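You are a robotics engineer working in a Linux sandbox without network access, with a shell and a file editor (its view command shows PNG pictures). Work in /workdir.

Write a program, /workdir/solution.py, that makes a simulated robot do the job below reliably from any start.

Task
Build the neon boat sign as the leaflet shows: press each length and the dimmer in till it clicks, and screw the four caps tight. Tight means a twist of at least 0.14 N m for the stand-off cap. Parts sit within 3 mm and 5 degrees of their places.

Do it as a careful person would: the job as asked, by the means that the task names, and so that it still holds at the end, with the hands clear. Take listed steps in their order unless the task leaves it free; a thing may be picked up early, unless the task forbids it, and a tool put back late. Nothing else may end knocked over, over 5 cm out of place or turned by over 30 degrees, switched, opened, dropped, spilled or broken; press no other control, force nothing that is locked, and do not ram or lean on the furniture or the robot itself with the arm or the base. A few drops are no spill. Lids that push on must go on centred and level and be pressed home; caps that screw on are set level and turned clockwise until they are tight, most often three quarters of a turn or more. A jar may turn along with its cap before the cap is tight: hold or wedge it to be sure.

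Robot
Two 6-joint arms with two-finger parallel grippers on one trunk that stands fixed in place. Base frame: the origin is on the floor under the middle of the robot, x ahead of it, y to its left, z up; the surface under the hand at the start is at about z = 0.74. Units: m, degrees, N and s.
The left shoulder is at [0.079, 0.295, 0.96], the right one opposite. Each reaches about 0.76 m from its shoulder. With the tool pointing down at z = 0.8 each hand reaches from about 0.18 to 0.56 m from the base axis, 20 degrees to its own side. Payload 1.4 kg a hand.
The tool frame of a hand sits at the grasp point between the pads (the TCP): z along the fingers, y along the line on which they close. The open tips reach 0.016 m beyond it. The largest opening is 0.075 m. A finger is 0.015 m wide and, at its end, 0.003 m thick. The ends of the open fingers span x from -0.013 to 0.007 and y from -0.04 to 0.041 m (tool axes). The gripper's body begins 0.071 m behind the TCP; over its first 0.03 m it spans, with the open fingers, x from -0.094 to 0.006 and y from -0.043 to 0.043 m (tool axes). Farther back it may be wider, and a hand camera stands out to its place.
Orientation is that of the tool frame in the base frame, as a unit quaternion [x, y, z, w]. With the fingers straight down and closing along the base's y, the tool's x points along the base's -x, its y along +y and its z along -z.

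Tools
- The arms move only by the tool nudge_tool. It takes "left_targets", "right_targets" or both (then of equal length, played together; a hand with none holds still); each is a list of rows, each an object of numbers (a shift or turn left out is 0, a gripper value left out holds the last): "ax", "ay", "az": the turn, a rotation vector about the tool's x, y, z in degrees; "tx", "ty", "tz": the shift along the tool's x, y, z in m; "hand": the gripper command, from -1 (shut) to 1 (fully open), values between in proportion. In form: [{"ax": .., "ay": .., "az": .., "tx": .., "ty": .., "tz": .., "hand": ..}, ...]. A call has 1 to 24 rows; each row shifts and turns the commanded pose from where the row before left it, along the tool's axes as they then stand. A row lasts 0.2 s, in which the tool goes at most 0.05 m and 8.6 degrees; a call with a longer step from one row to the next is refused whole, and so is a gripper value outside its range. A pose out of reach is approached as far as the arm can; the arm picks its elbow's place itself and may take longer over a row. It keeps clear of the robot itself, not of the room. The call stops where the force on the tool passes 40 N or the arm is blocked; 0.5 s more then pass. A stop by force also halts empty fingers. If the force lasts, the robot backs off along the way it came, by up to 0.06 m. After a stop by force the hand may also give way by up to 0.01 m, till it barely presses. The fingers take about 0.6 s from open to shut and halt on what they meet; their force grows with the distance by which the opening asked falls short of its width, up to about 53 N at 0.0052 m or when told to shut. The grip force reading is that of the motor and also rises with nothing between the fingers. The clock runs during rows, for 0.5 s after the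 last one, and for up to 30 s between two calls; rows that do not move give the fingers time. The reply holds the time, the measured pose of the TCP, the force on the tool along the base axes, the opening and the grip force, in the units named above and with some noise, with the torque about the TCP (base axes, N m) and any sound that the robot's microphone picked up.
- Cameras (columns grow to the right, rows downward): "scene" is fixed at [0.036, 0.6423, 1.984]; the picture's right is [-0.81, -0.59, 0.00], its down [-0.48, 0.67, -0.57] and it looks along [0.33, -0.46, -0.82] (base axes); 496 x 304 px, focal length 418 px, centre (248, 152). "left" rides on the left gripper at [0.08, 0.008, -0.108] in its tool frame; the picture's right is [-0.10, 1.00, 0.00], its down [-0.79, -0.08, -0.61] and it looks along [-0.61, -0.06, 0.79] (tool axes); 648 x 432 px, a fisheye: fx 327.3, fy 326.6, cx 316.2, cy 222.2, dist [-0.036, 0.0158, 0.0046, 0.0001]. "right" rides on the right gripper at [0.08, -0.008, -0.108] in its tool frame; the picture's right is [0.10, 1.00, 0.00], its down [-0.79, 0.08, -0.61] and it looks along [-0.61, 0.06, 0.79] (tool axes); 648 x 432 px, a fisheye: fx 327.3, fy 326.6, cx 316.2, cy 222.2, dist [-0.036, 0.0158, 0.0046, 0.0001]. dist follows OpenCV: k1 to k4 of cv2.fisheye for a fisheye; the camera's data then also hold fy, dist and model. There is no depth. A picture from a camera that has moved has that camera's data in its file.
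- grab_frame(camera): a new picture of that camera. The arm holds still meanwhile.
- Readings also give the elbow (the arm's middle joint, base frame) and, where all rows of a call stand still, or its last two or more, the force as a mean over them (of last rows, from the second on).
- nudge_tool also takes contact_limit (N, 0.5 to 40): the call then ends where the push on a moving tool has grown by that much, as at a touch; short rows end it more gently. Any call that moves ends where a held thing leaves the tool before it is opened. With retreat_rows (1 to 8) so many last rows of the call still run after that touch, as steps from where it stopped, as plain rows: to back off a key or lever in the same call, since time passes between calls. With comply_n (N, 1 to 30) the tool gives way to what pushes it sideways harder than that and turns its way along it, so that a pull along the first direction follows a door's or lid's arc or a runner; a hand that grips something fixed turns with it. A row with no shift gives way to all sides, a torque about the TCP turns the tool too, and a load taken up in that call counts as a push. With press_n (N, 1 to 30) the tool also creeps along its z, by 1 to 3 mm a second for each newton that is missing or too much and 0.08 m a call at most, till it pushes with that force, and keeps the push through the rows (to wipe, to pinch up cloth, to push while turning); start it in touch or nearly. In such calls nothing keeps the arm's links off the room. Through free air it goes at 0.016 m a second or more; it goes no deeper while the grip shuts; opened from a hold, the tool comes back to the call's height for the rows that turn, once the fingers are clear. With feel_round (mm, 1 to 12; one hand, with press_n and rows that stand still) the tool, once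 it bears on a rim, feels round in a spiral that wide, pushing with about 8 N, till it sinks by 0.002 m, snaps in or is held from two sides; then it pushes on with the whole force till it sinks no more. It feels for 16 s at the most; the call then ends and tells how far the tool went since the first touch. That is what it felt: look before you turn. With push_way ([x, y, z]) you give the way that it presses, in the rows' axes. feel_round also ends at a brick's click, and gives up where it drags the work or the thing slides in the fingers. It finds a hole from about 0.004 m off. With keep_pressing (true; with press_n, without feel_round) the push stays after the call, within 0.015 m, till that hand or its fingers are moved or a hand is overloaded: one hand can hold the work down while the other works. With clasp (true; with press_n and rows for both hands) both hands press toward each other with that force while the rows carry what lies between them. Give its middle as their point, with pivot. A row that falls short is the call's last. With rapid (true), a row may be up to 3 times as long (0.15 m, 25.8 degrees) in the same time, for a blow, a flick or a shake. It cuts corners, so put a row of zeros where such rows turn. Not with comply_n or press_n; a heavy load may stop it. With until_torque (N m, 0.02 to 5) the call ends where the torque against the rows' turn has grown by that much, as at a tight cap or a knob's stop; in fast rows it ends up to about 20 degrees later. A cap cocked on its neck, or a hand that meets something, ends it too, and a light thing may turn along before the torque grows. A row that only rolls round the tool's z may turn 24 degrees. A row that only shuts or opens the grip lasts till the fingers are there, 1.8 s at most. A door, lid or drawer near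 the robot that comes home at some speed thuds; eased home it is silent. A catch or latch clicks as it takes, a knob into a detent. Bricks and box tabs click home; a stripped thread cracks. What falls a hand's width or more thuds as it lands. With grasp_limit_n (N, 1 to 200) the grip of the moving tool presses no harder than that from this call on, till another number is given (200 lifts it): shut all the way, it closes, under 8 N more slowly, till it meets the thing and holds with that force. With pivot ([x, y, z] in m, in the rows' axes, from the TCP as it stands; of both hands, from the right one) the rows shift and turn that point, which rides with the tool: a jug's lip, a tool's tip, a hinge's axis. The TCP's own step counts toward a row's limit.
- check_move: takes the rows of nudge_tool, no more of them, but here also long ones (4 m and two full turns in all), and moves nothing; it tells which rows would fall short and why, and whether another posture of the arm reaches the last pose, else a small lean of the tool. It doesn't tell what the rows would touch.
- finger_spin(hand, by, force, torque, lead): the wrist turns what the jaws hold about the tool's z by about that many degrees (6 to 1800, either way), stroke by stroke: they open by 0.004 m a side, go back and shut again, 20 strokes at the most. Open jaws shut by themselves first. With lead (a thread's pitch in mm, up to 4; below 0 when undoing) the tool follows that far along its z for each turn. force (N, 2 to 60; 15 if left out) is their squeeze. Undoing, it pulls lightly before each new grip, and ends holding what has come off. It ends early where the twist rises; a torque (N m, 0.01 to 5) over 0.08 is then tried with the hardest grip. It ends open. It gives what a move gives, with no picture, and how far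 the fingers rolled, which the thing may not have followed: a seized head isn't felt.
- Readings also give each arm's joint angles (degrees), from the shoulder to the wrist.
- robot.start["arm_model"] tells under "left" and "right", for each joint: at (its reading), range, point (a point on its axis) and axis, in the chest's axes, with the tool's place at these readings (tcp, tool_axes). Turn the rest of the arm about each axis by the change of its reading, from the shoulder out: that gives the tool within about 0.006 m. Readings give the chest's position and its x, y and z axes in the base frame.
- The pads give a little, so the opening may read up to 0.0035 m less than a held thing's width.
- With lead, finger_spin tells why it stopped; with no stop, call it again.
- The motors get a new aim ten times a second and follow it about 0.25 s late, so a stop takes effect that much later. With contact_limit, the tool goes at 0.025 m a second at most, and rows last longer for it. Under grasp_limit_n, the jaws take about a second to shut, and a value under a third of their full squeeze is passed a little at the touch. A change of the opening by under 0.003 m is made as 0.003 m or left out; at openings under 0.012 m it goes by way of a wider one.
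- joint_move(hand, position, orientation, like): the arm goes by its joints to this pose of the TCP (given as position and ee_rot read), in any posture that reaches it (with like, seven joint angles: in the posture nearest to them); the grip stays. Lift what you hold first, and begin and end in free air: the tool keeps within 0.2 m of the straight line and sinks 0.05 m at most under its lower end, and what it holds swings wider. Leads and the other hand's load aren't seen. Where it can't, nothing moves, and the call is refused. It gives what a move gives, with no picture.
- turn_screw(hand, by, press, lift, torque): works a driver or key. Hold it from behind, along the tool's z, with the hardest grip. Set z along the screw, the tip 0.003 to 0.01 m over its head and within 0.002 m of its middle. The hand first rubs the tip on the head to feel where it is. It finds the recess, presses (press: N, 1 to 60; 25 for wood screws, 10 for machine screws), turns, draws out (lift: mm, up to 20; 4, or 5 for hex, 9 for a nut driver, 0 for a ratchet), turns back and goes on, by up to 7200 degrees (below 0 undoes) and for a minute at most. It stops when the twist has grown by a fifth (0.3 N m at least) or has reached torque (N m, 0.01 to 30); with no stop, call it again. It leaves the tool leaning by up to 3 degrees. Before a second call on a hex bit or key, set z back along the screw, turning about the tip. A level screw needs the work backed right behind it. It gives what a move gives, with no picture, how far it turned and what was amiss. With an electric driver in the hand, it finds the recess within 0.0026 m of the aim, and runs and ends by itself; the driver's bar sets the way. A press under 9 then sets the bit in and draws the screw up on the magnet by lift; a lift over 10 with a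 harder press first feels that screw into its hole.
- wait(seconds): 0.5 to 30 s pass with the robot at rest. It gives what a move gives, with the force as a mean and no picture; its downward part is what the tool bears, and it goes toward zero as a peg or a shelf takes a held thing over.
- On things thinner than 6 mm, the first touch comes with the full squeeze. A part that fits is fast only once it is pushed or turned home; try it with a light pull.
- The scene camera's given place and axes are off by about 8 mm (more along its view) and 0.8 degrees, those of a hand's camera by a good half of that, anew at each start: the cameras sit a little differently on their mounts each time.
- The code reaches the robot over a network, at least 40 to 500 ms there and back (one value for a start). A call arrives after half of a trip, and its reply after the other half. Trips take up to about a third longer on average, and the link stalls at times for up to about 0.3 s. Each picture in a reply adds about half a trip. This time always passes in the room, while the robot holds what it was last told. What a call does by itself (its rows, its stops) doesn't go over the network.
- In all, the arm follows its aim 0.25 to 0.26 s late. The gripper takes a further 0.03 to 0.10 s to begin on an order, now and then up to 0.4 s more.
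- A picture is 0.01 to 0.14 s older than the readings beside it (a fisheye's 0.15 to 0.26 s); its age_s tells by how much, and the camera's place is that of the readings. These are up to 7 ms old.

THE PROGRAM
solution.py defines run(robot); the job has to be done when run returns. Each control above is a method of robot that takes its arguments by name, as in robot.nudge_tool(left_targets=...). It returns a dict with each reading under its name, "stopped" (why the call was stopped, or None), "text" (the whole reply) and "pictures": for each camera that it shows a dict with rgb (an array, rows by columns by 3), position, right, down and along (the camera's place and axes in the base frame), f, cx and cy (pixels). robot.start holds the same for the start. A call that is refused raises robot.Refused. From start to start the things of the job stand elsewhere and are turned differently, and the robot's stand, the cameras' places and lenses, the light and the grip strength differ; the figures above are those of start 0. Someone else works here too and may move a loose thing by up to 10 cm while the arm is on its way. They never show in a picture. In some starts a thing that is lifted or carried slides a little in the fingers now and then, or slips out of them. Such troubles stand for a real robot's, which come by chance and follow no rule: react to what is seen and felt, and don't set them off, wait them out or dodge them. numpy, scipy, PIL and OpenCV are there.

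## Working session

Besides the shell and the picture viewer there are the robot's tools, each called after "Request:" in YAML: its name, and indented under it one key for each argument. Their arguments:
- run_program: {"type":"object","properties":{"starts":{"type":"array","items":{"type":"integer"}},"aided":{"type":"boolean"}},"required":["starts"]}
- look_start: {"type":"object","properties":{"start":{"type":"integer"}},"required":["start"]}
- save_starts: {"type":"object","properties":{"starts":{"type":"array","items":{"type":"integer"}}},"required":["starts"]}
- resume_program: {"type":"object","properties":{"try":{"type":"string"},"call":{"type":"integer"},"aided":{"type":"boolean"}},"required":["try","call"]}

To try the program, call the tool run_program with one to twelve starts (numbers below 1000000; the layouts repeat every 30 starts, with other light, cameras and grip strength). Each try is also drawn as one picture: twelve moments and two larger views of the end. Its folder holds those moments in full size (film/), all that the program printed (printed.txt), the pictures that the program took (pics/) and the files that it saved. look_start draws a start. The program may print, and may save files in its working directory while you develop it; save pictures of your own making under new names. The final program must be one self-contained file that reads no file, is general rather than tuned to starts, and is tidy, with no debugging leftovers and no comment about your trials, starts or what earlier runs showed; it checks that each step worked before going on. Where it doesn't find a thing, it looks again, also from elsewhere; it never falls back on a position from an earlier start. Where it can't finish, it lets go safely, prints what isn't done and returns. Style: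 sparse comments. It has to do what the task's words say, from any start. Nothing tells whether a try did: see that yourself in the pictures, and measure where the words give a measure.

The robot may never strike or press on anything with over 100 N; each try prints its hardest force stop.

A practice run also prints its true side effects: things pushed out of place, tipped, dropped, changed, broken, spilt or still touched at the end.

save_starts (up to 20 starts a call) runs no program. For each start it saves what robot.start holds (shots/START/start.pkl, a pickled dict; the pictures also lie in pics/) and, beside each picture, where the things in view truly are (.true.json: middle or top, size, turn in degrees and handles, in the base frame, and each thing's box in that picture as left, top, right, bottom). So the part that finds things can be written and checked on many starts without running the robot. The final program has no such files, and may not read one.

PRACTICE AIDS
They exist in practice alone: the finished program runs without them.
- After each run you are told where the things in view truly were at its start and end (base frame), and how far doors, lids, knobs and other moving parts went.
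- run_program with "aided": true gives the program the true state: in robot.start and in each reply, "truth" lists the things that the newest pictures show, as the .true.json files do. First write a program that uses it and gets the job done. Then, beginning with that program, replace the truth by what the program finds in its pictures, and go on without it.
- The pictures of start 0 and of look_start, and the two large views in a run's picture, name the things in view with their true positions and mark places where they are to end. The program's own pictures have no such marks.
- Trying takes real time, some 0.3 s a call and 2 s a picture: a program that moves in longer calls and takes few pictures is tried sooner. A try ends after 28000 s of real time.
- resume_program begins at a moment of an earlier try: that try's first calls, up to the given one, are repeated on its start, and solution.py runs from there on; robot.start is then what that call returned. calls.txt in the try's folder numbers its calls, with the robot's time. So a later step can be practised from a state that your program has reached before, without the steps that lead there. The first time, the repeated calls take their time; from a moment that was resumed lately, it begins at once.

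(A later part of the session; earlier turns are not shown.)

```bash
cd /workdir; cat src/30_vision.py src/40_arm.py
```

```text
# ---------------------------------------------------------------- pictures

TABLE_RGB = np.array([76.0, 130.0, 102.0])
COLOURS = {  # hue from, to; saturation from, to; least brightness
    'table': (136, 168, 0.27, 0.54, 35), 'red': (-14, 15, 0.48, 1, 65), 'orange': (16, 41, 0.55, 1, 115),
    'yellow': (43, 72, 0.42, 1, 100), 'green': (105, 141, 0.54, 1, 65), 'blue': (196, 225, 0.58, 1, 85),
    'purple': (255, 298, 0.35, 1, 75), 'pink': (310, 348, 0.22, 0.75, 100), 'white': (0, 360, 0, 0.22, 135),
    'grey': (0, 360, 0, 0.2, 72), 'floor': (195, 235, 0.25, 0.7, 45)}


def sample(image, at):
    at = np.asarray(at, np.float32)
    return cv2.remap(image, at[..., 0], at[..., 1], cv2.INTER_LINEAR)


def disc(radius):
    return cv2.getStructuringElement(cv2.MORPH_ELLIPSE, (2 * radius + 1,) * 2)


def table_gain(rgb, otherwise):
    """Channel gains that give the green table top its usual colour."""
    pixels = rgb[:340:3, ::3].reshape(-1, 3).astype(float)
    r, g, b = pixels.T
    green = (g > 1.35 * r) & (g < 2.2 * r) & (g > 1.1 * b) & (g < 1.55 * b) & (g > 60)
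    return TABLE_RGB / np.median(pixels[green], 0) if green.sum() > 600 else otherwise


class Picture:
    def __init__(self, shot, gain, mount, opening):
        self.focal, self.centre = np.array([shot['f'], shot['fy']]), np.array([shot['cx'], shot['cy']])
        self.dist, self.opening, self.masks = shot['dist'], opening, {}
        self.rgb = cv2.GaussianBlur(shot['rgb'].astype(np.float32), (0, 0), 0.7) * gain.astype(np.float32)
        self.hsv = cv2.cvtColor(self.rgb, cv2.COLOR_RGB2HSV)
        self.camera = self.tool = None
        self.set_mount(mount)

    def set_mount(self, mount):
        self.mount = mount
        clear = np.zeros(self.rgb.shape[:2], np.uint8)
        cv2.circle(clear, tuple(int(c) for c in self.centre), int(1.07 * self.focal[0]), 1, -1)
        slides = grid((0.008, -0.05), np.linspace(-0.062, 0.062, 5), (-0.052, -0.09))
        solids = [slides] + [finger(FINGER_RINGS[i:i + 2].reshape(-1, 3), side, self.opening)
                             for side in (1, -1) for i in range(3)]
        for solid in solids:
            cv2.fillConvexPoly(clear, cv2.convexHull(self.project(apply(inv(mount), solid)).astype(np.int32)), 0)
        self.clear = cv2.erode(clear, disc(4), borderValue=0).astype(np.float32)

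    def place(self, tool):
        self.tool, self.camera = tool, tool @ self.mount

    def project(self, points):
        off = np.maximum(norm(points[..., :2]), 1e-9)
        angle = np.minimum(np.arctan2(off, points[..., 2]), 1.5)
        bent = angle * np.polyval([*self.dist[::-1], 1], angle ** 2)
        return points[..., :2] * (bent / off)[..., None] * self.focal + self.centre

    def mask(self, colour):
        if colour not in self.masks:
            low, high, pale, strong, dim = COLOURS[colour]
            hue, saturation, value = np.moveaxis(self.hsv, -1, 0)
            self.masks[colour] = (((hue - low) % 360 <= high - low) & (saturation >= pale)
                                  & (saturation <= strong) & (value >= dim)).astype(np.float32)
        return self.masks[colour]

    def pixels(self, frame, points):
        return self.project(apply(inv(self.camera) @ frame, points))


def plane_points(half, step, z=0.0):
    x, y = (np.arange(-h, h + step / 2, step) for h in half)
    return np.stack(np.broadcast_arrays(x, y[:, None], z), -1)


# ---------------------------------------------------------------- fitting models to edges

def profiles(picture, to_camera, points, across, reach):
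    """Pixel rows across the given points, in half-pixel steps, and a pixel's size at each."""
    at, across = apply(to_camera, points), across @ to_camera[:3, :3].T
    size = norm(at) / picture.focal[0]
    steps = np.arange(-2 * reach, 2 * reach + 1) / 2
    return picture.project(at[:, None] + (across * size[:, None])[:, None] * steps[:, None]), size, steps


def summit(strength, choice, steps):
    rows, best = np.arange(len(choice)), choice.argmax(1).clip(2, len(steps) - 3)
    a, b, c = (strength[rows, best + d] for d in (-2, 0, 2))
    return steps[best] + np.clip(0.5 * (a - c) / np.minimum(a - 2 * b + c, -1e-6), -0.75, 0.75), choice[rows, best]


def measure_edges(picture, to_camera, points, across, reach, inside, clear):
    """Finds, across each point, where a mask ends. Gives offsets (px), pixel sizes, found and visible."""
    at, size, steps = profiles(picture, to_camera, points, across, reach + 3)
    rgb, member, free = sample(picture.rgb, at), sample(inside, at), sample(clear, at)
    strength, steps = norm(rgb[:, 6:-2] - rgb[:, 2:-6]), steps[4:-4]
    gate = member[:, :-8] * (1 - member[:, 8:]) * free[:, :-8] * free[:, 8:]
    offset, score = summit(strength, np.minimum(strength, 30 + strength / 4) * gate * (1 - 0.3 * (steps / reach) ** 2), steps)
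    return offset, size, score > 10, free[:, len(steps) // 2:len(steps) // 2 + 9].min(1) > 0.5


def measure_lines(picture, to_camera, points, across, reach, widths, clear):
    """The same for thin light lines of the given apparent widths."""
    at, size, steps = profiles(picture, to_camera, points, across, reach + 14)
    grey, free = sample(picture.rgb, at).min(-1), sample(clear, at)
    half = np.clip(np.rint(widths / size), 2, 11).astype(int)[:, None]
    rows, columns = np.arange(len(points))[:, None], np.arange(24, len(steps) - 24)
    left, right = grey[rows, columns - 2 * half], grey[rows, columns + 2 * half]
    strength = sum(grey[rows, columns + k * (half // 2)] for k in (-1, 0, 1)) / 3 - (left + right) / 2
    gate = (abs(left - right) < 0.5 * strength) * free[rows, columns - 2 * half] * free[rows, columns + 2 * half]
    offset, score = summit(strength, np.minimum(strength, 20 + strength / 4) * gate, steps[columns])
    visible = (free[:, len(steps) // 2] > 0.5) & (widths / size > 1.2)
    return offset, size, (score > 11) & visible, visible


class Fit:
    """Refines a pose on measured edges. The guess is trusted as far as the spreads (m, degrees) about the pivot say."""

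    def __init__(self, measure, guess, spreads, reaches, pivot=(0, 0, 0), start=None):
        prior = np.diag(1 / np.r_[spreads[:3], np.radians(spreads[3:])] ** 2)
        about = pose(None, pivot)
        self.pose = guess if start is None else start
        for reach in reaches:
            points, across, offset, size, found, visible, trust = (np.concatenate(c) for c in zip(*measure(self.pose, reach)))
            jac = (np.c_[across, np.cross(points - pivot, across)] / size[:, None])[found]
            away, step = untwist(inv(guess @ about) @ self.pose @ about), np.zeros(6)
            for scale in (reach, reach / 2, reach / 4, reach / 4):
                weight = trust[found] / (1 + ((offset[found] - jac @ step) / scale) ** 2) ** 2
                self.information = jac.T @ (jac * weight[:, None])
                step = np.linalg.solve(self.information + prior, jac.T @ (weight * offset[found]) - prior @ away)
            self.pose = self.pose @ about @ twist(step) @ inv(about)
        miss = np.full(len(offset), 9.0)
        miss[found] = abs(offset[found] - jac @ step)
        self.count, self.visible = int((miss < 1.2).sum()), int((visible | found).sum())
        self.share = self.count / max(self.visible, 1)
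        self.misfit = np.mean(np.minimum(miss[visible | found], 2) ** 2) if self.visible else 4.0
        self.covariance = np.linalg.inv(self.information + prior)
        self.surprise = (away + step) @ prior @ (away + step)


def shape_edges(picture, frame, shape, reach, clear=None, trust=1.0):
    to_camera = inv(picture.camera) @ frame
    points, across, _ = shape.outline(inv(to_camera)[:3, 3])
    clear = picture.clear if clear is None else clear
    found = measure_edges(picture, to_camera, points, across, reach, picture.mask(shape.colour), clear)
    return points, across, *found, np.full(len(points), trust)


def fit_shape(picture, shape, guess, spreads, reaches, pivot=(0, 0, 0), start=None):
    return Fit(lambda frame, reach: [shape_edges(picture, frame, shape, reach)], guess, spreads, reaches, pivot, start)


def fit_mount(hand, pictures):
    """Finds the camera's true place on the hand from the outline of the fingers."""
    def outline(picture):
        points, across = [], []
        for corners, side in zip(FINGER_CORNERS, (SIDE[hand], -SIDE[hand])):
            c = finger(corners, side, picture.opening)
            for a, b, count, ends in ((0, 1, 2, 0.3), (1, 2, 7, 0.1), (2, 3, 10, 0.12), (5, 4, 14, 0.08)):
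                at = c[a] + np.linspace(ends, 1 - ends, count)[:, None] * (c[b] - c[a])
                points.append(at)
                across.append(side * unit(np.cross(c[b] - c[a], at - eye)))
        return np.concatenate(points), np.concatenate(across)

    def measure(to_camera, reach):
        for p, (points, across) in zip(pictures, outlines):
            found = measure_edges(p, to_camera, points, across, reach, 1 - p.mask('table'), np.ones_like(p.clear))
            yield points, across, *found, np.ones(len(points))

    eye, nominal = MOUNT[hand][:3, 3], inv(MOUNT[hand])
    outlines = [outline(p) for p in pictures]
    sideways = np.arange(-10.5, 11, 1.5)
    shifts, score = grid(sideways, sideways, np.arange(-24, 25, 3)) @ nominal[:3, :3] * MM, 0
    for p, (points, across) in zip(pictures, outlines):
        outer, inner = (sample(p.mask('table'), p.project(apply(nominal, points + side * across + shifts[:, None])))
                        for side in (MM, -MM))
        score = score + (outer - inner).sum(1)
    fit = Fit(measure, nominal, (0.006,) * 3 + (0.35,) * 3, (6, 4, 3, 3), eye,
              nominal @ pose(None, shifts[score.argmax()]))
    return inv(fit.pose) if fit.count > 30 * len(pictures) else None


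# ---------------------------------------------------------------- seeing the board

def printed_lines(places):
    lines = [apply(p.seat, p.shape.line[1:-1]) * (1, 1, 0) for p in places if p.state == 'empty' and p.shape.width < 0.013]
    lines = [resample(line, 0.005) for line in lines] or [np.zeros((2, 3))]
    return np.concatenate(lines), np.concatenate([tangents(line) for line in lines])


def board_rim():
    t = np.linspace(-0.95, 0.95, 30)
    sides = [(np.c_[t, t * 0 + s], (0, s, 0)) for s in (1, -1)] + [(np.c_[t * 0 + s, t], (s, 0, 0)) for s in (1, -1)]
    points = np.concatenate([at * (BOARD_HALF - 0.0005) for at, _ in sides])
    return np.c_[points, np.zeros(len(points))], np.repeat([out for _, out in sides], len(t), 0).astype(float)


def covered(picture, solids):
    """The picture's clear pixels, less those behind the given (pose, shape) pairs."""
    clear = picture.clear.astype(np.uint8)
    for frame, shape in solids:
        rings = picture.pixels(frame, shape.rings).astype(np.int32)
        for pair in zip(rings, rings[1:]):
            cv2.fillConvexPoly(clear, cv2.convexHull(np.concatenate(pair)), 0)
    return cv2.erode(clear, disc(2)).astype(np.float32)


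def fit_board(picture, places, guess, spreads, reaches, held=(), start=None):
    lines, along = printed_lines(places)
    rim, outward = board_rim()
    seated = [p for p in places if p.state == 'seated' and p.shape.width < 0.013]
    clear = covered(picture, held)
    bare = covered(picture, [*held, *[(guess @ p.seat, p.shape) for p in places if p.state != 'empty']])

    def measure(frame, reach):
        to_camera = inv(picture.camera) @ frame
        eye = inv(to_camera)[:3, 3]
        across = unit(np.cross(along, lines - eye))
        widths = 0.003 * abs(np.sum(across * np.cross(UP, along), 1))
        yield lines, across, *measure_lines(picture, to_camera, lines, across, reach, widths, bare), np.full(len(lines), 2.0)
        far = np.sum((eye - rim) * outward, 1) < 0
        across = unit(np.cross(np.cross(UP, outward), eye - rim))[far]
        found = measure_edges(picture, to_camera, rim[far], across, reach, 1 - picture.mask('table'), bare)
        yield rim[far], across, *found, np.full(far.sum(), 0.4)
        for p in seated:
            points, across, *found = shape_edges(picture, frame @ p.seat, p.shape, reach, clear, 0.4)
            yield apply(p.seat, points), across @ p.seat[:3, :3].T, *found

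    return Fit(measure, guess, spreads, reaches, apply(inv(guess), picture.tool[:3, 3]), start)


def best_match(image, anchors, patterns, weights):
    """Lays each pattern of weighted points (in cells) at each anchor; gives the best score and anchor of each."""
    flat = np.array([1, image.shape[1]])
    anchors, patterns = np.rint(anchors).astype(int), np.rint(patterns).astype(int)
    scores = np.array([image.take((anchors @ flat)[:, None] + p, mode='clip') @ np.float32(weights) for p in patterns @ flat])
    return scores.max(1), anchors[scores.argmax(1)]


def spun(points, yaws):
    return apply(pose(turn(2, np.asarray(yaws, float))), points)[..., :2]


def align_board(picture, places, guess):
    """Slides, turns and scales the pattern of lines and parts till it lies on the picture."""
    step, half = 0.002, np.array([0.28, 0.24])
    at = picture.pixels(guess, plane_points(half, step))
    light = cv2.morphologyEx(sample(picture.hsv[..., 2], at), cv2.MORPH_TOPHAT, disc(5))
    image = cv2.GaussianBlur(np.minimum(light, 30) * sample(picture.clear, at), (0, 0), 1.3)
    points = np.concatenate([apply(p.seat, p.shape.line[::2]) for p in places])
    scales, yaws = grid(np.arange(0.88, 1.13, 0.04), np.arange(-6, 7, 2)).T
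    scores, cells = best_match(image, half / step + grid(*[np.arange(-24, 25, 2)] * 2),
                               spun(points, yaws) * scales[:, None, None] / step, np.ones(len(points)))
    best, eye = scores.argmax(), apply(inv(guess), picture.camera[:3, 3])
    return guess @ pose(turn(2, yaws[best]), eye + (np.r_[cells[best] * step - half, 0] - eye) / scales[best])


def find_board_near(picture, places, guesses):
    fits = [fit_board(picture, places, align_board(picture, places, g), (0.03,) * 3 + (5,) * 3, (10, 8, 6, 4, 3, 3))
            for g in guesses]
    best = max(fits, key=lambda f: f.count)
    return best if best.count > 90 and best.share > 0.6 else None


def search_board(picture, places):
    """Looks for the board anywhere on the table; gives its fit or None."""
    step, half, middle = 0.012, np.array([0.48, 0.66]), flat_pose(0.45, 0, BOARD_Z, 0)
    at = picture.pixels(middle, plane_points(half, step))
    dark = ((picture.hsv[..., 2] < 85) & (picture.mask('table') + picture.mask('floor') == 0)).astype(np.float32)
    image = sample(cv2.blur((dark - picture.mask('table')) * picture.clear, (7, 7)), at)
    points, yaws = plane_points((0.21, 0.165), 0.03).reshape(-1, 3), np.arange(0, 180, 5)
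    outside = (abs(points[:, :2]) - BOARD_HALF).max(1)
    scores, cells = best_match(image, grid(np.arange(20, 61), np.arange(20, 91)), spun(points, yaws) / step,
                               -np.sign(outside.round(3)))
    crosswise = abs((yaws - yaws[scores.argmax()]) % 180 - 90) < 45
    for best in (scores.argmax(), np.where(crosswise, scores, -np.inf).argmax()):
< truncated lines 275-369 >
...= scores.argmax()
        if scores[best] > 0.55 * abs(weights).sum():
            matches.append((scores[best], shape, TABLE @ flat_pose(*at[best] * CELL - TABLE_HALF - anchors[best], 0, yaws[best])))
    for _, shape, guess in sorted(matches, key=lambda m: -m[0])[:2]:
        shape, fit = likeliest(fit_resting(picture, shape, guess))
        if is_whole(picture, shape, fit.pose) and abs(fit.pose[2, 3] - TABLE_Z) < 0.009:
            return Thing(shape, fit.pose, norm(fit.pose[:3, 3] - picture.camera[:3, 3]))
    return None


def is_whole(picture, shape, frame):
    """Whether the part's outline shows all round, at both its ends too."""
    _, _, offset, _, found, _, _ = shape_edges(picture, frame, shape, 3)
    good, end = found & (abs(offset) < 1.5), shape.outline(apply(inv(frame), picture.camera[:3, 3]))[2]
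    return good.mean() > 0.7 and all(good[end == e].sum() >= 0.55 * (end == e).sum() for e in (1, 2))
# ---------------------------------------------------------------- the arms

# Joint offsets (degrees), then shift and turn of the arm's root and of its flange.
ERROR_MEAN = np.r_[np.zeros(8), -0.003, 0, -0.014, np.zeros(7)]
ERROR_SPREAD = np.r_[0.4, 0.6, 0.6, 2.5, 2, 0.7, np.array([9, 4, 3]) * MM, np.radians([0.2, 0.5, 0.5]),
                     np.array([8, 5, 7]) * MM, np.radians([0.7, 0.9, 4.5])]
SAG = np.array([0, 0.045, 0.022, 0.254, 0.607, 0])  # degrees per N m
BACKLASH = np.array([0.177, 0.097, 0.035, 0.057, 0.108, 0.066])
STIFFNESS = np.radians([80, 80, 80, 10, 10, 10])  # N m per degree
BIAS = np.array([0, -0.22, 0.05, -0.2, 0.04, 0])  # the middle of a joint's friction, degrees
JITTER = np.array([0.06, 0.14, 0.22, 0.13, 0.08, 0.1])  # how exactly a joint stops after a run
STICK = np.array([0.12, 0.17, 0.5, 0.15, 0.16, 0.1])  # and after a small step
LOW, HIGH = np.array([-100, -70, -68, -84, -78, -113]), np.array([100, 108, 74, 84, 78, 113])
SUBSETS, SHOULDER = grid(*[(0, 1)] * 6), np.eye(6)[1]
MOST_LEAD = 10.2  # a joint that is led farther counts as blocked
PUSHES = grid(*[np.linspace(-0.4, 0.4, 17)] * 2, (-1,))
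TOLERANCE = np.array([0.0005, 0.0005, 0.0012])
LOOSE = np.diag(1 / np.r_[0.001, 0.001, 0.001, np.radians([2.5, 2.5, 2])])


def sag(hand, q):
    torque = weight_torque(hand, q)
    return SAG * torque + np.array([0, 0, 0, 0.16, 0, 0]) * np.tanh(torque / 0.1)


def true_tool(hand, errors, sagged):
    root = pose(None, arm_root(hand))
    return root @ twist(errors[6:12]) @ inv(root) @ forward(hand, sagged + errors[:6]) @ twist(errors[12:])


class Arm:
    """One arm: knows its true pose from its calibration, and steers its joints through their friction."""

    def __init__(self, robot, hand):
        self.robot, self.hand = robot, hand
        self.errors, self.mount, self.gain = ERROR_MEAN.copy(), MOUNT[hand], np.ones(3)
        self.aim, self.adrift, self.sound = read_joints(hand, robot.start), True, ''
        self.trails = np.zeros((2, 6, 3)).tolist()
        self.read(robot.start)

    def band(self, q):
        """How far a joint's reading trails its aim."""
        load = abs(weight_torque(self.hand, q))
        return np.array([0.35, 0.06, 1.1, 1.12, 1.03, 0.8]) + load * (0, 0.15, 0, 0, 0, 0)

    def read(self, reply):
        reading = read_joints(self.hand, reply)
        self.q = reading - BACKLASH * np.clip(1.3 * (self.aim - reading) / self.band(reading), -1, 1)
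        self.width, self.force = reply[self.hand + '_width'], np.array(reply[self.hand + '_ft_force'])
        self.reply = reply

    def tool_at(self, q):
        return true_tool(self.hand, self.errors, q + sag(self.hand, q))

    @property
    def tool(self):
        return self.tool_at(self.q)

    def sagged_joints(self, tools):
        root = pose(None, arm_root(self.hand))
        nominal = (root @ inv(twist(self.errors[6:12])) @ inv(root)) @ tools @ inv(twist(self.errors[12:]))
        return inverse(self.hand, nominal) - self.errors[:6]

    def joints(self, tools):
        """Joint angles for true tool poses; NaN for those out of reach."""
        sagged = self.sagged_joints(tools)
        q = sagged - sag(self.hand, sagged - sag(self.hand, sagged))
        q[~np.all((q > LOW) & (q < HIGH), -1)] = np.nan
        return q

    def near(self, tool, offset):
        """The shifted pose, leaned so that the sticky elbow need not turn on the way between the two."""
        q = self.sagged_joints(tool)
        leans = Rotation.from_rotvec(np.outer(np.linspace(-0.06, 0.06, 41), turn(2, np.nan_to_num(q[0]))[:, 1]))
        tools = pose(leans.as_matrix() @ tool[:3, :3], tool[:3, 3] + offset)
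        bend = abs(self.joints(tools)[:, 2] - self.joints(tool)[2])
        return shifted(tool, offset) if np.isnan(bend).all() else tools[np.nanargmin(bend)]

    def send(self, aims, opening=None, **options):
        """Plays joint aims as rows. A call that is cut short raises Trouble."""
        rows, last = [], self.aim
        for aim in aims:
            for count in range(1, 200):
                poses = forward(self.hand, np.linspace(last, aim, count + 1))
                steps = untwist(inv(poses[:-1]) @ poses[1:])
                if norm(steps[:, :3]).max() < 0.048 and norm(steps[:, 3:]).max() < np.radians(8.4):
                    break
            rows += [dict(zip(('tx', 'ty', 'tz', 'ax', 'ay', 'az'), map(float, (*s[:3], *np.degrees(s[3:]))))) for s in steps]
            last = aim
        if opening is not None:
            rows[0]['hand'] = float(np.clip(2 * opening / WIDE_OPEN - 1, -1, 1))
        self.aim = last
        for first in range(0, len(rows), 24):
            reply = self.robot.nudge_tool(**{self.hand + '_targets': rows[first:first + 24]}, **options)
            self.sound += reply['text']
            if reply['stopped']:
                self.aim, self.adrift = read_joints(self.hand, reply), True
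                self.read(reply)
                raise Trouble('the move was stopped: %s' % reply['stopped'])
        self.read(reply)

    def jump(self, q):
        """Moves by an absolute command, which also makes the aim known again."""
        tool, side = forward(self.hand, q), SIDE[self.hand]
        like = [-side * q[0], q[1], 0, q[2] + 90, q[3], side * q[4] + 90, -side * q[5]]
        reply = self.robot.joint_move(hand=self.hand, position=tool[:3, 3].tolist(), like=[float(a) for a in like],
                                      orientation=Rotation.from_matrix(tool[:3, :3]).as_quat().tolist())
        self.aim, self.adrift = q, False
        self.sound += reply['text']
        self.read(reply)

    def lead(self, q, way):
        """The aim, less the angle, at which joints that turn this way come to rest."""
        back, forth = np.array([[np.median(seen[-25:]) for seen in side] for side in self.trails])
        return BIAS + way * (self.band(q) + BACKLASH) + (1 - way) / 2 * back + (1 + way) / 2 * forth

    def learn_friction(self, step):
        trail = self.aim - self.q - BIAS - np.sign(step) * (self.band(self.q) + BACKLASH)
        for j in np.flatnonzero((abs(step) > 1.2) & (abs(trail) < 0.8)):
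            self.trails[int(step[j] > 0)][j].append(trail[j])

    def glide(self, path, opening=None, **options):
        """Follows joint poses, each joint led by its friction, and slows down at the end."""
        if np.isnan(path).any():
            raise Trouble('a pose is out of reach')
        aims, last, lead = [], self.q, self.aim - self.q
        for q in path:
            lead = np.where(abs(q - last) > 0.3, self.lead(q, np.sign(q - last)), lead)
            aims.append(q + lead)
            last, step = q, q - last
        longest = max(abs(step).max(), 0.1)
        ending = [aims[-1] - step * rest / longest for rest in (5, 2, 0.6, 0, 0) if rest < longest]
        self.send(aims[:-1] + ending, opening, **options)
        self.learn_friction(step)

    def miss(self, tool, q=None):
        now = self.tool_at(self.q if q is None else q)
        return np.r_[tool[:3, 3] - now[:3, 3], Rotation.from_matrix(tool[:3, :3] @ now[:3, :3].T).as_rotvec()]

    def step_to(self, tool, weights):
        """A joint move to a nearby pose, leaving still those joints whose jitter would do more harm than good."""
        def solve(parts, miss):
            return np.linalg.solve(np.swapaxes(parts, -1, -2) @ parts + np.eye(6) * 0.01, (miss @ parts)[..., None])[..., 0]

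        jac, miss = weights @ np.radians(jacobian(self.hand, self.q)), weights @ self.miss(tool)
        steps = solve(jac * SUBSETS[:, None], miss)
        jitter = np.where(abs(steps) > 1.2, JITTER, STICK) * SUBSETS * norm(jac.T)
        best = (norm(steps @ jac.T - miss) ** 2 + norm(jitter) ** 2).argmin()
        step = steps[best] + solve(jac * SUBSETS[best], weights @ self.miss(tool, self.q + steps[best]))
        return step * SUBSETS[best]

    def creep(self, step):
        """A short, slow move: takes up the slack in the joints that have to turn, then turns them together."""
        if not np.all((self.q + step > LOW - 2) & (self.q + step < HIGH + 2)):
            raise Trouble('a pose is out of reach')
        way, middle = np.sign(step), self.lead(self.q, 0)
        start = self.q + np.where(way == 0, middle + 0.85 * (self.aim - self.q - middle), self.lead(self.q, way))
        start = np.where((way * (self.aim - start) > 0) & (abs(step) < 0.5), self.aim, start)
        aims = np.linspace(start, start + step, int(abs(step).max() / 1.2) + 2)
        self.send([*aims[int(abs(start - self.aim).max() < 0.6):], aims[-1]])
        self.learn_friction(step)

    def ease(self, tool, weights=LOOSE):
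        self.creep(self.step_to(tool, weights))

    def settle(self, tool, weights=LOOSE, within=1.8, tries=4):
        """Creeps up on a nearby pose, till the weighted miss is small enough."""
        for _ in range(tries):
            if abs(weights @ self.miss(tool)).max() < within or not self.step_to(tool, weights).any():
                break
            self.ease(tool, weights)

    def nod(self, q, depth):
        """The turn of the shoulder alone that lowers the tool so far: the one move that keeps to its line."""
        return SHOULDER * np.degrees(depth / -jacobian(self.hand, q)[2, 1])

    def raised(self, tool, height):
        q = self.joints(tool)
        if np.isnan(q).any():
            raise Trouble('a pose is out of reach')
        return self.tool_at(q - self.nod(q, height))

    def sink_to(self, tool, beyond):
        self.creep(self.nod(self.q, beyond - self.miss(tool)[2]))

    def aiming_weights(self, points):
        """Weighs a miss by what it does to these points, and hardly at all along the way that the shoulder lowers them."""
        levers = np.asarray(points) - self.tool[:3, 3]
        shifts = [np.c_[np.eye(3), np.cross(np.eye(3), lever).T] / TOLERANCE[:, None] for lever in levers]
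        weights = np.concatenate(shifts + [np.eye(6)[3:] / np.radians(2)])
        way = unit(weights @ jacobian(self.hand, self.q)[:, 1])
        return weights - 0.7 * np.outer(way, way @ weights)

    def pushes(self, q, point):
        """For pushes of various slants: the joints' leads for each newton downward, and the most newtons to be had."""
        leads = PUSHES @ jacobian(self.hand, q, point)[:3] / STIFFNESS
        return leads, MOST_LEAD / abs(leads).max(1)

    def push(self, point, force):
        """Bears down on what the hand touches; slants the push where the joints could not give it otherwise."""
        leads, most = self.pushes(self.q, point)
        best = (np.minimum(most, force) - 8 * norm(PUSHES[:, :2]) ** 2).argmax()
        aim = self.q + leads[best] * min(most[best], force)
        self.send([*np.linspace(self.aim, aim, int(abs(aim - self.aim).max() / 2.5) + 2)[1:], aim])
        log('    push %.0f of %.0f slant'%(force,most[best]),PUSHES[best,:2],'F',self.force,'lead',self.aim-self.q,'w %.1f'%(self.width*1000),'snap' in self.sound) #dbg

    def grip(self, opening, **options):
        self.send([self.aim], opening, **options)

    def look(self):
        shot = self.robot.grab_frame(camera=self.hand)['pictures'][self.hand]
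        self.gain = table_gain(shot['rgb'], self.gain)
        picture = Picture(shot, self.gain, self.mount, self.width)
        picture.q, picture.hand = self.q, self.hand
        picture.place(self.tool)
        return picture


class Calibration:
    """Finds the arms' errors and the board's place from pictures of the board."""

    def __init__(self, arms):
        self.arms, self.views, self.board = arms, [], flat_pose(0.45, 0, BOARD_Z, 90)

    def add(self, picture, fit):
        if not self.views:
            self.board = flat_pose(*fit.pose[:2, 3], BOARD_Z, yaw_of(fit.pose))
        floor = np.diag(np.r_[[0.0003] * 3, np.radians([0.07] * 3)] ** 2)
        weight = np.linalg.cholesky(np.linalg.inv(np.linalg.inv(fit.information + np.eye(6) * 10) + floor)).T
        self.views.append([picture.hand, picture.q + sag(picture.hand, picture.q), inv(fit.pose) @ picture.camera, weight])
        self.solve(3 if len(self.views) < 20 else 1)

    def move_board(self, board):
        for view in self.views:
            view[2] = inv(board) @ self.board @ view[2]
        self.board = board

    def solve(self, rounds):
        groups = {hand: [np.array(c) for c in zip(*(v[1:] for v in self.views if v[0] == hand))] for hand in self.arms}

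        def misses(hand, errors, board):
            q, cameras, weights = groups[hand]
            seen = cameras @ inv(self.arms[hand].mount)
            modelled = inv(flat_pose(*board[:2], BOARD_Z, board[2])) @ true_tool(hand, errors, q)
            spin = Rotation.from_matrix(modelled[:, :3, :3] @ np.swapaxes(seen[:, :3, :3], 1, 2)).as_rotvec()
            return (weights @ np.c_[modelled[:, :3, 3] - seen[:, :3, 3], spin][..., None])[..., 0]

        spread = np.r_[ERROR_SPREAD, ERROR_SPREAD, 0.1, 0.1, 20]
        for _ in range(rounds):
            x = np.concatenate([arm.errors for arm in self.arms.values()] + [self.board[:2, 3], [yaw_of(self.board)]])
            normal, gradient = np.eye(39), (x - np.r_[ERROR_MEAN, ERROR_MEAN, x[36:]]) / spread
            for number, hand in enumerate(self.arms):
                if not groups[hand]:
                    continue
                own = np.r_[18 * number:18 * number + 18, 36:39]
                values = np.array([misses(hand, v[:18], v[18:]) for v in x[own] + np.r_[[np.zeros(21)], np.diag(spread[own]) * 1e-4]])
                trust = np.repeat(1 / (1 + norm(values[0]) ** 2 / 100), 6)
                jac = (values[1:] - values[0]).reshape(21, -1) / 1e-4
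                normal[np.ix_(own, own)] += (jac * trust) @ jac.T
                gradient[own] += (jac * trust) @ values[0].ravel()
            x -= np.linalg.solve(normal, gradient) * spread
            for number, arm in enumerate(self.arms.values()):
                arm.errors = x[18 * number:18 * number + 18]
            self.board = flat_pose(*x[36:38], BOARD_Z, x[38])
```

```bash
cd /workdir; sed -n 268,372p src/30_vision.py; cat src/50_bench.py
```

```text
    image = sample(cv2.blur((dark - picture.mask('table')) * picture.clear, (7, 7)), at)
    points, yaws = plane_points((0.21, 0.165), 0.03).reshape(-1, 3), np.arange(0, 180, 5)
    outside = (abs(points[:, :2]) - BOARD_HALF).max(1)
    scores, cells = best_match(image, grid(np.arange(20, 61), np.arange(20, 91)), spun(points, yaws) / step,
                               -np.sign(outside.round(3)))
    crosswise = abs((yaws - yaws[scores.argmax()]) % 180 - 90) < 45
    for best in (scores.argmax(), np.where(crosswise, scores, -np.inf).argmax()):
        fit = find_board_near(picture, places, [middle @ flat_pose(*cells[best] * step - half, 0, yaws[best] + about)
                                                for about in (0, 180)])
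        if fit:
            return fit
    return None


# ---------------------------------------------------------------- seeing the parts

TABLE = flat_pose(0.5, 0, TABLE_Z, 0)
TABLE_HALF, CELL = (0.42, 0.84), 0.003
RESTING = (0.02, 0.02, 0.004, 0.3, 0.3, 20)


class Thing:
    """A loose part: from how far away it was seen, and the places that it has been found not to fit."""

    def __init__(self, shape, frame, distance=0.6):
        self.shape, self.pose, self.distance = shape, on_table(frame), distance
        self.foot_known, self.misfits = False, []


def on_table(frame):
    return flat_pose(*frame[:2, 3], TABLE_Z, yaw_of(frame))


@functools.cache
def pattern(shape):
    """Points on a part (weight 1) and around it (negative), from the middle of its line, for a number of yaws."""
    points = plane_points((shape.radius + 0.012,) * 2, 0.002).reshape(-1, 3)
    away = norm(points[:, None] - shape.line).min(1) - shape.width / 2
    if shape.width > 0.025:
        away = np.maximum(away, abs(points[:, 0]) - shape.line[-1, 0])
    inside, around = points[away < -0.001][::5], points[abs(away - 0.009) < 0.002][::5]
    anchor = shape.line[len(shape.line) // 2]
    yaws = np.arange(0, 1 if len(shape.line) == 1 else 360 // len(shape.turns), 7.5)
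    return (yaws, spun(anchor[None], yaws)[:, 0], spun(np.r_[inside, around] - anchor, yaws) / CELL,
            np.r_[np.ones(len(inside)), np.full(len(around), -0.5)])


def fit_resting(picture, shape, guess, reaches=(8, 5, 3, 3)):
    """Fits a part on the table in each way that it may rest: on its foot, or, if straight, on either side."""
    guess, shape = on_table(guess), shape.upright
    ways = [(shape, guess)]
    if shape.on_side:
        ways += [(shape.on_side, guess @ pose(turn(2, half))) for half in (0, 180)]
    return [(s, fit_shape(picture, s, g, RESTING, reaches)) for s, g in ways]


def likeliest(ways):
    return min(ways, key=lambda way: way[1].misfit)


def top_view(picture, height):
    """Where the cells of the table top lie in the picture, and which of them it shows well."""
    points = apply(shifted(TABLE, height * UP), plane_points(TABLE_HALF, CELL))
    at = picture.pixels(np.eye(4), points)
    rays = picture.camera[:3, 3] - points
    distance = norm(rays)
    return at, sample(picture.clear, at) * (distance < 0.6) * (rays[..., 2] > 0.4 * distance)


def find_parts(picture, shapes, skip):
    """The parts that the picture shows whole, outside the cells to be skipped."""
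    at, clear = top_view(picture, 0.008)
    table, things = sample(picture.mask('table'), at) * clear, []
    for colour in sorted({s.colour for s in shapes} - {'white'}):
        kinds = [s for s in shapes if s.colour == colour or (s.colour, colour) == ('white', 'grey')]
        member = sample(picture.mask(colour), at) * clear * ~skip
        image = np.float32(member - table)
        blobs = cv2.morphologyEx(np.uint8(member > 0.5), cv2.MORPH_OPEN, np.ones((2, 2), np.uint8))
        count, labels, boxes, _ = cv2.connectedComponentsWithStats(blobs)
        for label in range(1, count):
            x, y, w, h, area = boxes[label]
            if area > 1500 or table[max(y - 3, 0):y + h + 3, max(x - 3, 0):x + w + 3].sum() < 2 * (w + h):
                continue
            blob = cv2.dilate(np.uint8(labels[y:y + h, x:x + w] == label), disc(1))
            cells = np.argwhere(blob)[:, ::-1] + (x, y)
            for _ in range(3):
                thing = (image[cells[:, 1], cells[:, 0]] > 0.5).sum() > 20 and match_blob(picture, kinds, image, cells)
                if not thing:
                    break
                things.append(thing)
                line = apply(inv(TABLE) @ thing.pose, thing.shape.line)[:, :2]
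                cells = cells[norm(cells[:, None] * CELL - TABLE_HALF - line).min(1) > thing.shape.width / 2 + 0.012]
    return things


def match_blob(picture, kinds, image, cells):
    """Explains a blob, or a piece of it, by the kind of part that fits best."""
    matches = []
    for shape in kinds:
        yaws, anchors, points, weights = pattern(shape)
        scores, at = best_match(image, cells[::1 + len(cells) // 150], points, weights)
        best = scores.argmax()
        if scores[best] > 0.55 * abs(weights).sum():
            matches.append((scores[best], shape, TABLE @ flat_pose(*at[best] * CELL - TABLE_HALF - anchors[best], 0, yaws[best])))
    for _, shape, guess in sorted(matches, key=lambda m: -m[0])[:2]:
# ---------------------------------------------------------------- the bench: what lies where, and where there is room

ROBOT_FRONT = 0.15


def hand_points():
    """Points along a finger's edges, and points on the rest of the hand."""
    front, back = FINGER_RINGS[:3, 1], FINGER_RINGS[:3, 2]
    rails = [*FINGER_RINGS[:3].swapaxes(0, 1), (2 * front + back) / 3, (front + 2 * back) / 3]
    edges = np.concatenate([resample(rail[i:i + 2], step) for rail in rails for i, step in ((0, 0.003), (1, 0.007))])
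    body = [grid(np.linspace(-0.094, 0.008, 7), np.linspace(-0.045, 0.045, 6), (-0.071, -0.105)),
            grid(np.linspace(-0.052, 0.008, 4), (-0.04, 0.04), (-0.05,)),
            grid((-0.085, -0.005), (-0.04, 0.04), (-0.14, -0.2)),
            grid((0.03, 0.05), (-0.01, 0.01), (-0.11,))]
    return edges, np.concatenate(body)


FINGER_POINTS, BODY_POINTS = hand_points()
CAMERA_POINTS = grid((-0.015, 0.015), (-0.015, 0.015), (-0.026, 0.002))


def fingers(opening):
    return np.concatenate([finger(FINGER_POINTS, side, opening) for side in (1, -1)])


def fixtures(place):
    """Footprints, in the part's frame, of the clips, stops or stud at a place."""
    shape = place.shape
    if shape.name == 'cap':
        return [grid((-0.003, 0.003), (-0.003, 0.003), (0,))]
    line, along = shape.line, tangents(shape.line)
    spots = [(line[0] - 0.002 * along[0], along[0], 0.001, 0.004), (line[-1] + 0.002 * along[-1], along[-1], 0.001, 0.004)]
    for clip in place.clips:
        way = along[norm(line[:, :2] - clip).argmin()]
        spots += [(np.r_[clip, 0] + side * (shape.width / 2 + 0.0018) * np.cross(UP, way), way, 0.004, 0.0012) for side in (1, -1)]
    return [at + grid((-long, long), (-wide, wide)) @ np.array([way, np.cross(UP, way)]) for at, way, long, wide in spots]


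class Relief:
    """The heights of all that stands on the table, a millimetre to the cell."""

    def __init__(self, bench, without=None):
        self.fine = cv2.resize(bench.clutter(), None, fx=3, fy=3, interpolation=cv2.INTER_NEAREST)
        layers = [(BOARD_Z, apply(bench.board, grid(*np.outer(BOARD_HALF, (-1, 1)), (0,))))]
        solids = [(t.pose, t.shape) for t in bench.things if t is not without]
        for place in bench.places:
            seat = bench.board @ place.seat
            layers += [(BOARD_Z + CLIP_HEIGHT, apply(seat, outline)) for outline in fixtures(place)]
            solids += [(seat, place.shape)] * (place.state != 'empty')
        for frame, shape in solids:
            rings = apply(frame, shape.rings)
            layers += [(rings[..., 2].max(), np.concatenate(pair)) for pair in zip(rings, rings[1:])]
        for top, outline in sorted(layers, key=lambda layer: layer[0]):
            cv2.fillConvexPoly(self.fine, cv2.convexHull(self.cells(outline)), float(top))
        self.fine = cv2.dilate(self.fine, np.ones((3, 3), np.uint8))
        self.coarse = cv2.dilate(self.fine, np.ones((19, 19), np.uint8))

    def cells(self, points):
        cells = np.rint((points[..., :2] - (TABLE[:2, 3] - TABLE_HALF)) / MM + 1).astype(np.int32)
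        return np.clip(cells, 0, np.array(self.fine.shape[::-1], np.int32) - 1)

    def room_below(self, layer, points):
        cells = self.cells(points)
        return (points[..., 2] - layer[cells[..., 1], cells[..., 0]]).min(-1)

    def clearance(self, arm, tools, opening):
        """How far the hand could sink from each pose; negative where it would touch something."""
        body = apply(tools, np.r_[BODY_POINTS, apply(arm.mount, CAMERA_POINTS)])
        tips = apply(tools, fingers(opening))
        room = np.minimum(self.room_below(self.fine, tips), self.room_below(self.coarse, body) - 0.005)
        return np.where(np.any((body[..., 0] < ROBOT_FRONT) & (body[..., 2] < 0.92), -1), -1.0, room)


class Bench:
    def __init__(self, calibration):
        self.calibration, self.places, self.things = calibration, make_places(), []
        self.cells = apply(TABLE, plane_points(TABLE_HALF, CELL))
        self.bare, self.open, self.pale = (np.zeros(self.cells.shape[:2], bool) for _ in range(3))

    @property
    def board(self):
        return self.calibration.board

    def off_board(self, points):
        return (abs(apply(inv(self.board), points)[..., :2]) - BOARD_HALF).max(-1)

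    def is_on_table(self, points):
        cells = np.rint((points[..., :2] - TABLE[:2, 3] + TABLE_HALF) / CELL).astype(int)
        table = self.bare | self.near_things(0.015)
        return table[cells[..., 1].clip(0, len(table) - 1), cells[..., 0].clip(0, table.shape[1] - 1)].mean() > 0.95

    def near_things(self, radius, without=None):
        near = np.zeros(self.bare.shape, np.uint8)
        for thing in self.things:
            if thing is not without:
                line = np.rint((apply(inv(TABLE) @ thing.pose, thing.shape.line)[:, :2] + TABLE_HALF) / CELL).astype(np.int32)
                cv2.polylines(near, [np.r_[line, line[-1:]]], False, 1, int((2 * radius + thing.shape.width) / CELL))
        return near > 0

    def remove(self, thing):
        self.bare |= self.near_things(0.008) & ~self.near_things(0.008, thing)
        self.open |= self.near_things(0.02) & ~self.near_things(0.02, thing)
        self.things.remove(thing)

    def note(self, picture):
        """Takes in what a picture shows of the table and of the parts on it."""
        at, clear = top_view(picture, 0)
        bare, floor, pale = (sample(picture.mask(colour), at) * clear > 0.9 for colour in ('table', 'floor', 'grey'))
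        self.bare, self.open, self.pale = self.bare | bare, self.open | bare | floor, self.pale | pale
        for thing in [t for t in self.things if is_gone(picture, t)]:
            self.remove(thing)
        for new in find_parts(picture, list({p.shape: 0 for p in self.places}), self.off_board(self.cells) < 0.003):
            same = [t for t in self.things if overlap(t, new)]
            if all(new.distance < t.distance + 0.03 for t in same):
                new.misfits = [place for t in same for place in t.misfits]
                self.things = [t for t in self.things if t not in same] + [new]

    def clutter(self):
        """Heights for what is neither table nor part: small things are low, large ones may be tall."""
        unknown = np.uint8(~self.open & ~self.near_things(0.02) & (self.off_board(self.cells) > 0.035))
        unknown &= cv2.dilate(np.uint8(self.pale & ~self.open), disc(10))
        large = cv2.dilate(cv2.morphologyEx(unknown, cv2.MORPH_OPEN, disc(8)), disc(8)) & unknown & (self.cells[..., 0] > 0.55)
        return np.float32(TABLE_Z + 0.02 * cv2.morphologyEx(unknown, cv2.MORPH_OPEN, disc(1)) + 0.25 * large)

    def free_spots(self, shape, thing=None):
        """Poses on the table with room around the part, and a cost for those with little."""
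        free = (self.bare | self.near_things(0.006)) & ~self.near_things(0.003, thing) & (self.off_board(self.cells) > 0)
        room = cv2.distanceTransform(cv2.morphologyEx(np.uint8(free), cv2.MORPH_CLOSE, disc(1)), cv2.DIST_L2, 3) * CELL
        cells = np.argwhere(room[::8, ::8] > 0.02)[:, ::-1] * 8
        yaws = [0] if shape.name == 'cap' else np.arange(0, 360, 30)
        at, yaw = np.repeat(cells * CELL - TABLE_HALF, len(yaws), 0), np.tile(yaws, len(cells))
        local = flat_pose(*at.T, 0, yaw)
        line = np.rint((apply(local, shape.line)[..., :2] + TABLE_HALF) / CELL).astype(int)
        least = room[line[..., 1].clip(0, room.shape[0] - 1), line[..., 0].clip(0, room.shape[1] - 1)].min(1) - shape.width / 2
        keep = (least > (0.021 if shape is not shape.upright else 0.016)) & (local[:, 0, 3] + TABLE[0, 3] < 0.68)
        return TABLE @ local[keep], (0.05 - least[keep]).clip(0) ** 2 * 1200


def is_gone(picture, thing):
    at = picture.pixels(thing.pose, thing.shape.line[None] + 0.008 * UP)
    near = norm(thing.pose[:3, 3] - picture.camera[:3, 3]) < max(thing.distance + 0.05, 0.3)
    return near and (sample(cv2.erode(picture.mask('table'), disc(4)) * picture.clear, at) > 0.9).mean() > 0.4


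def overlap(a, b):
    return norm(apply(a.pose, a.shape.line)[:, None] - apply(b.pose, b.shape.line)).min() < 0.011
```

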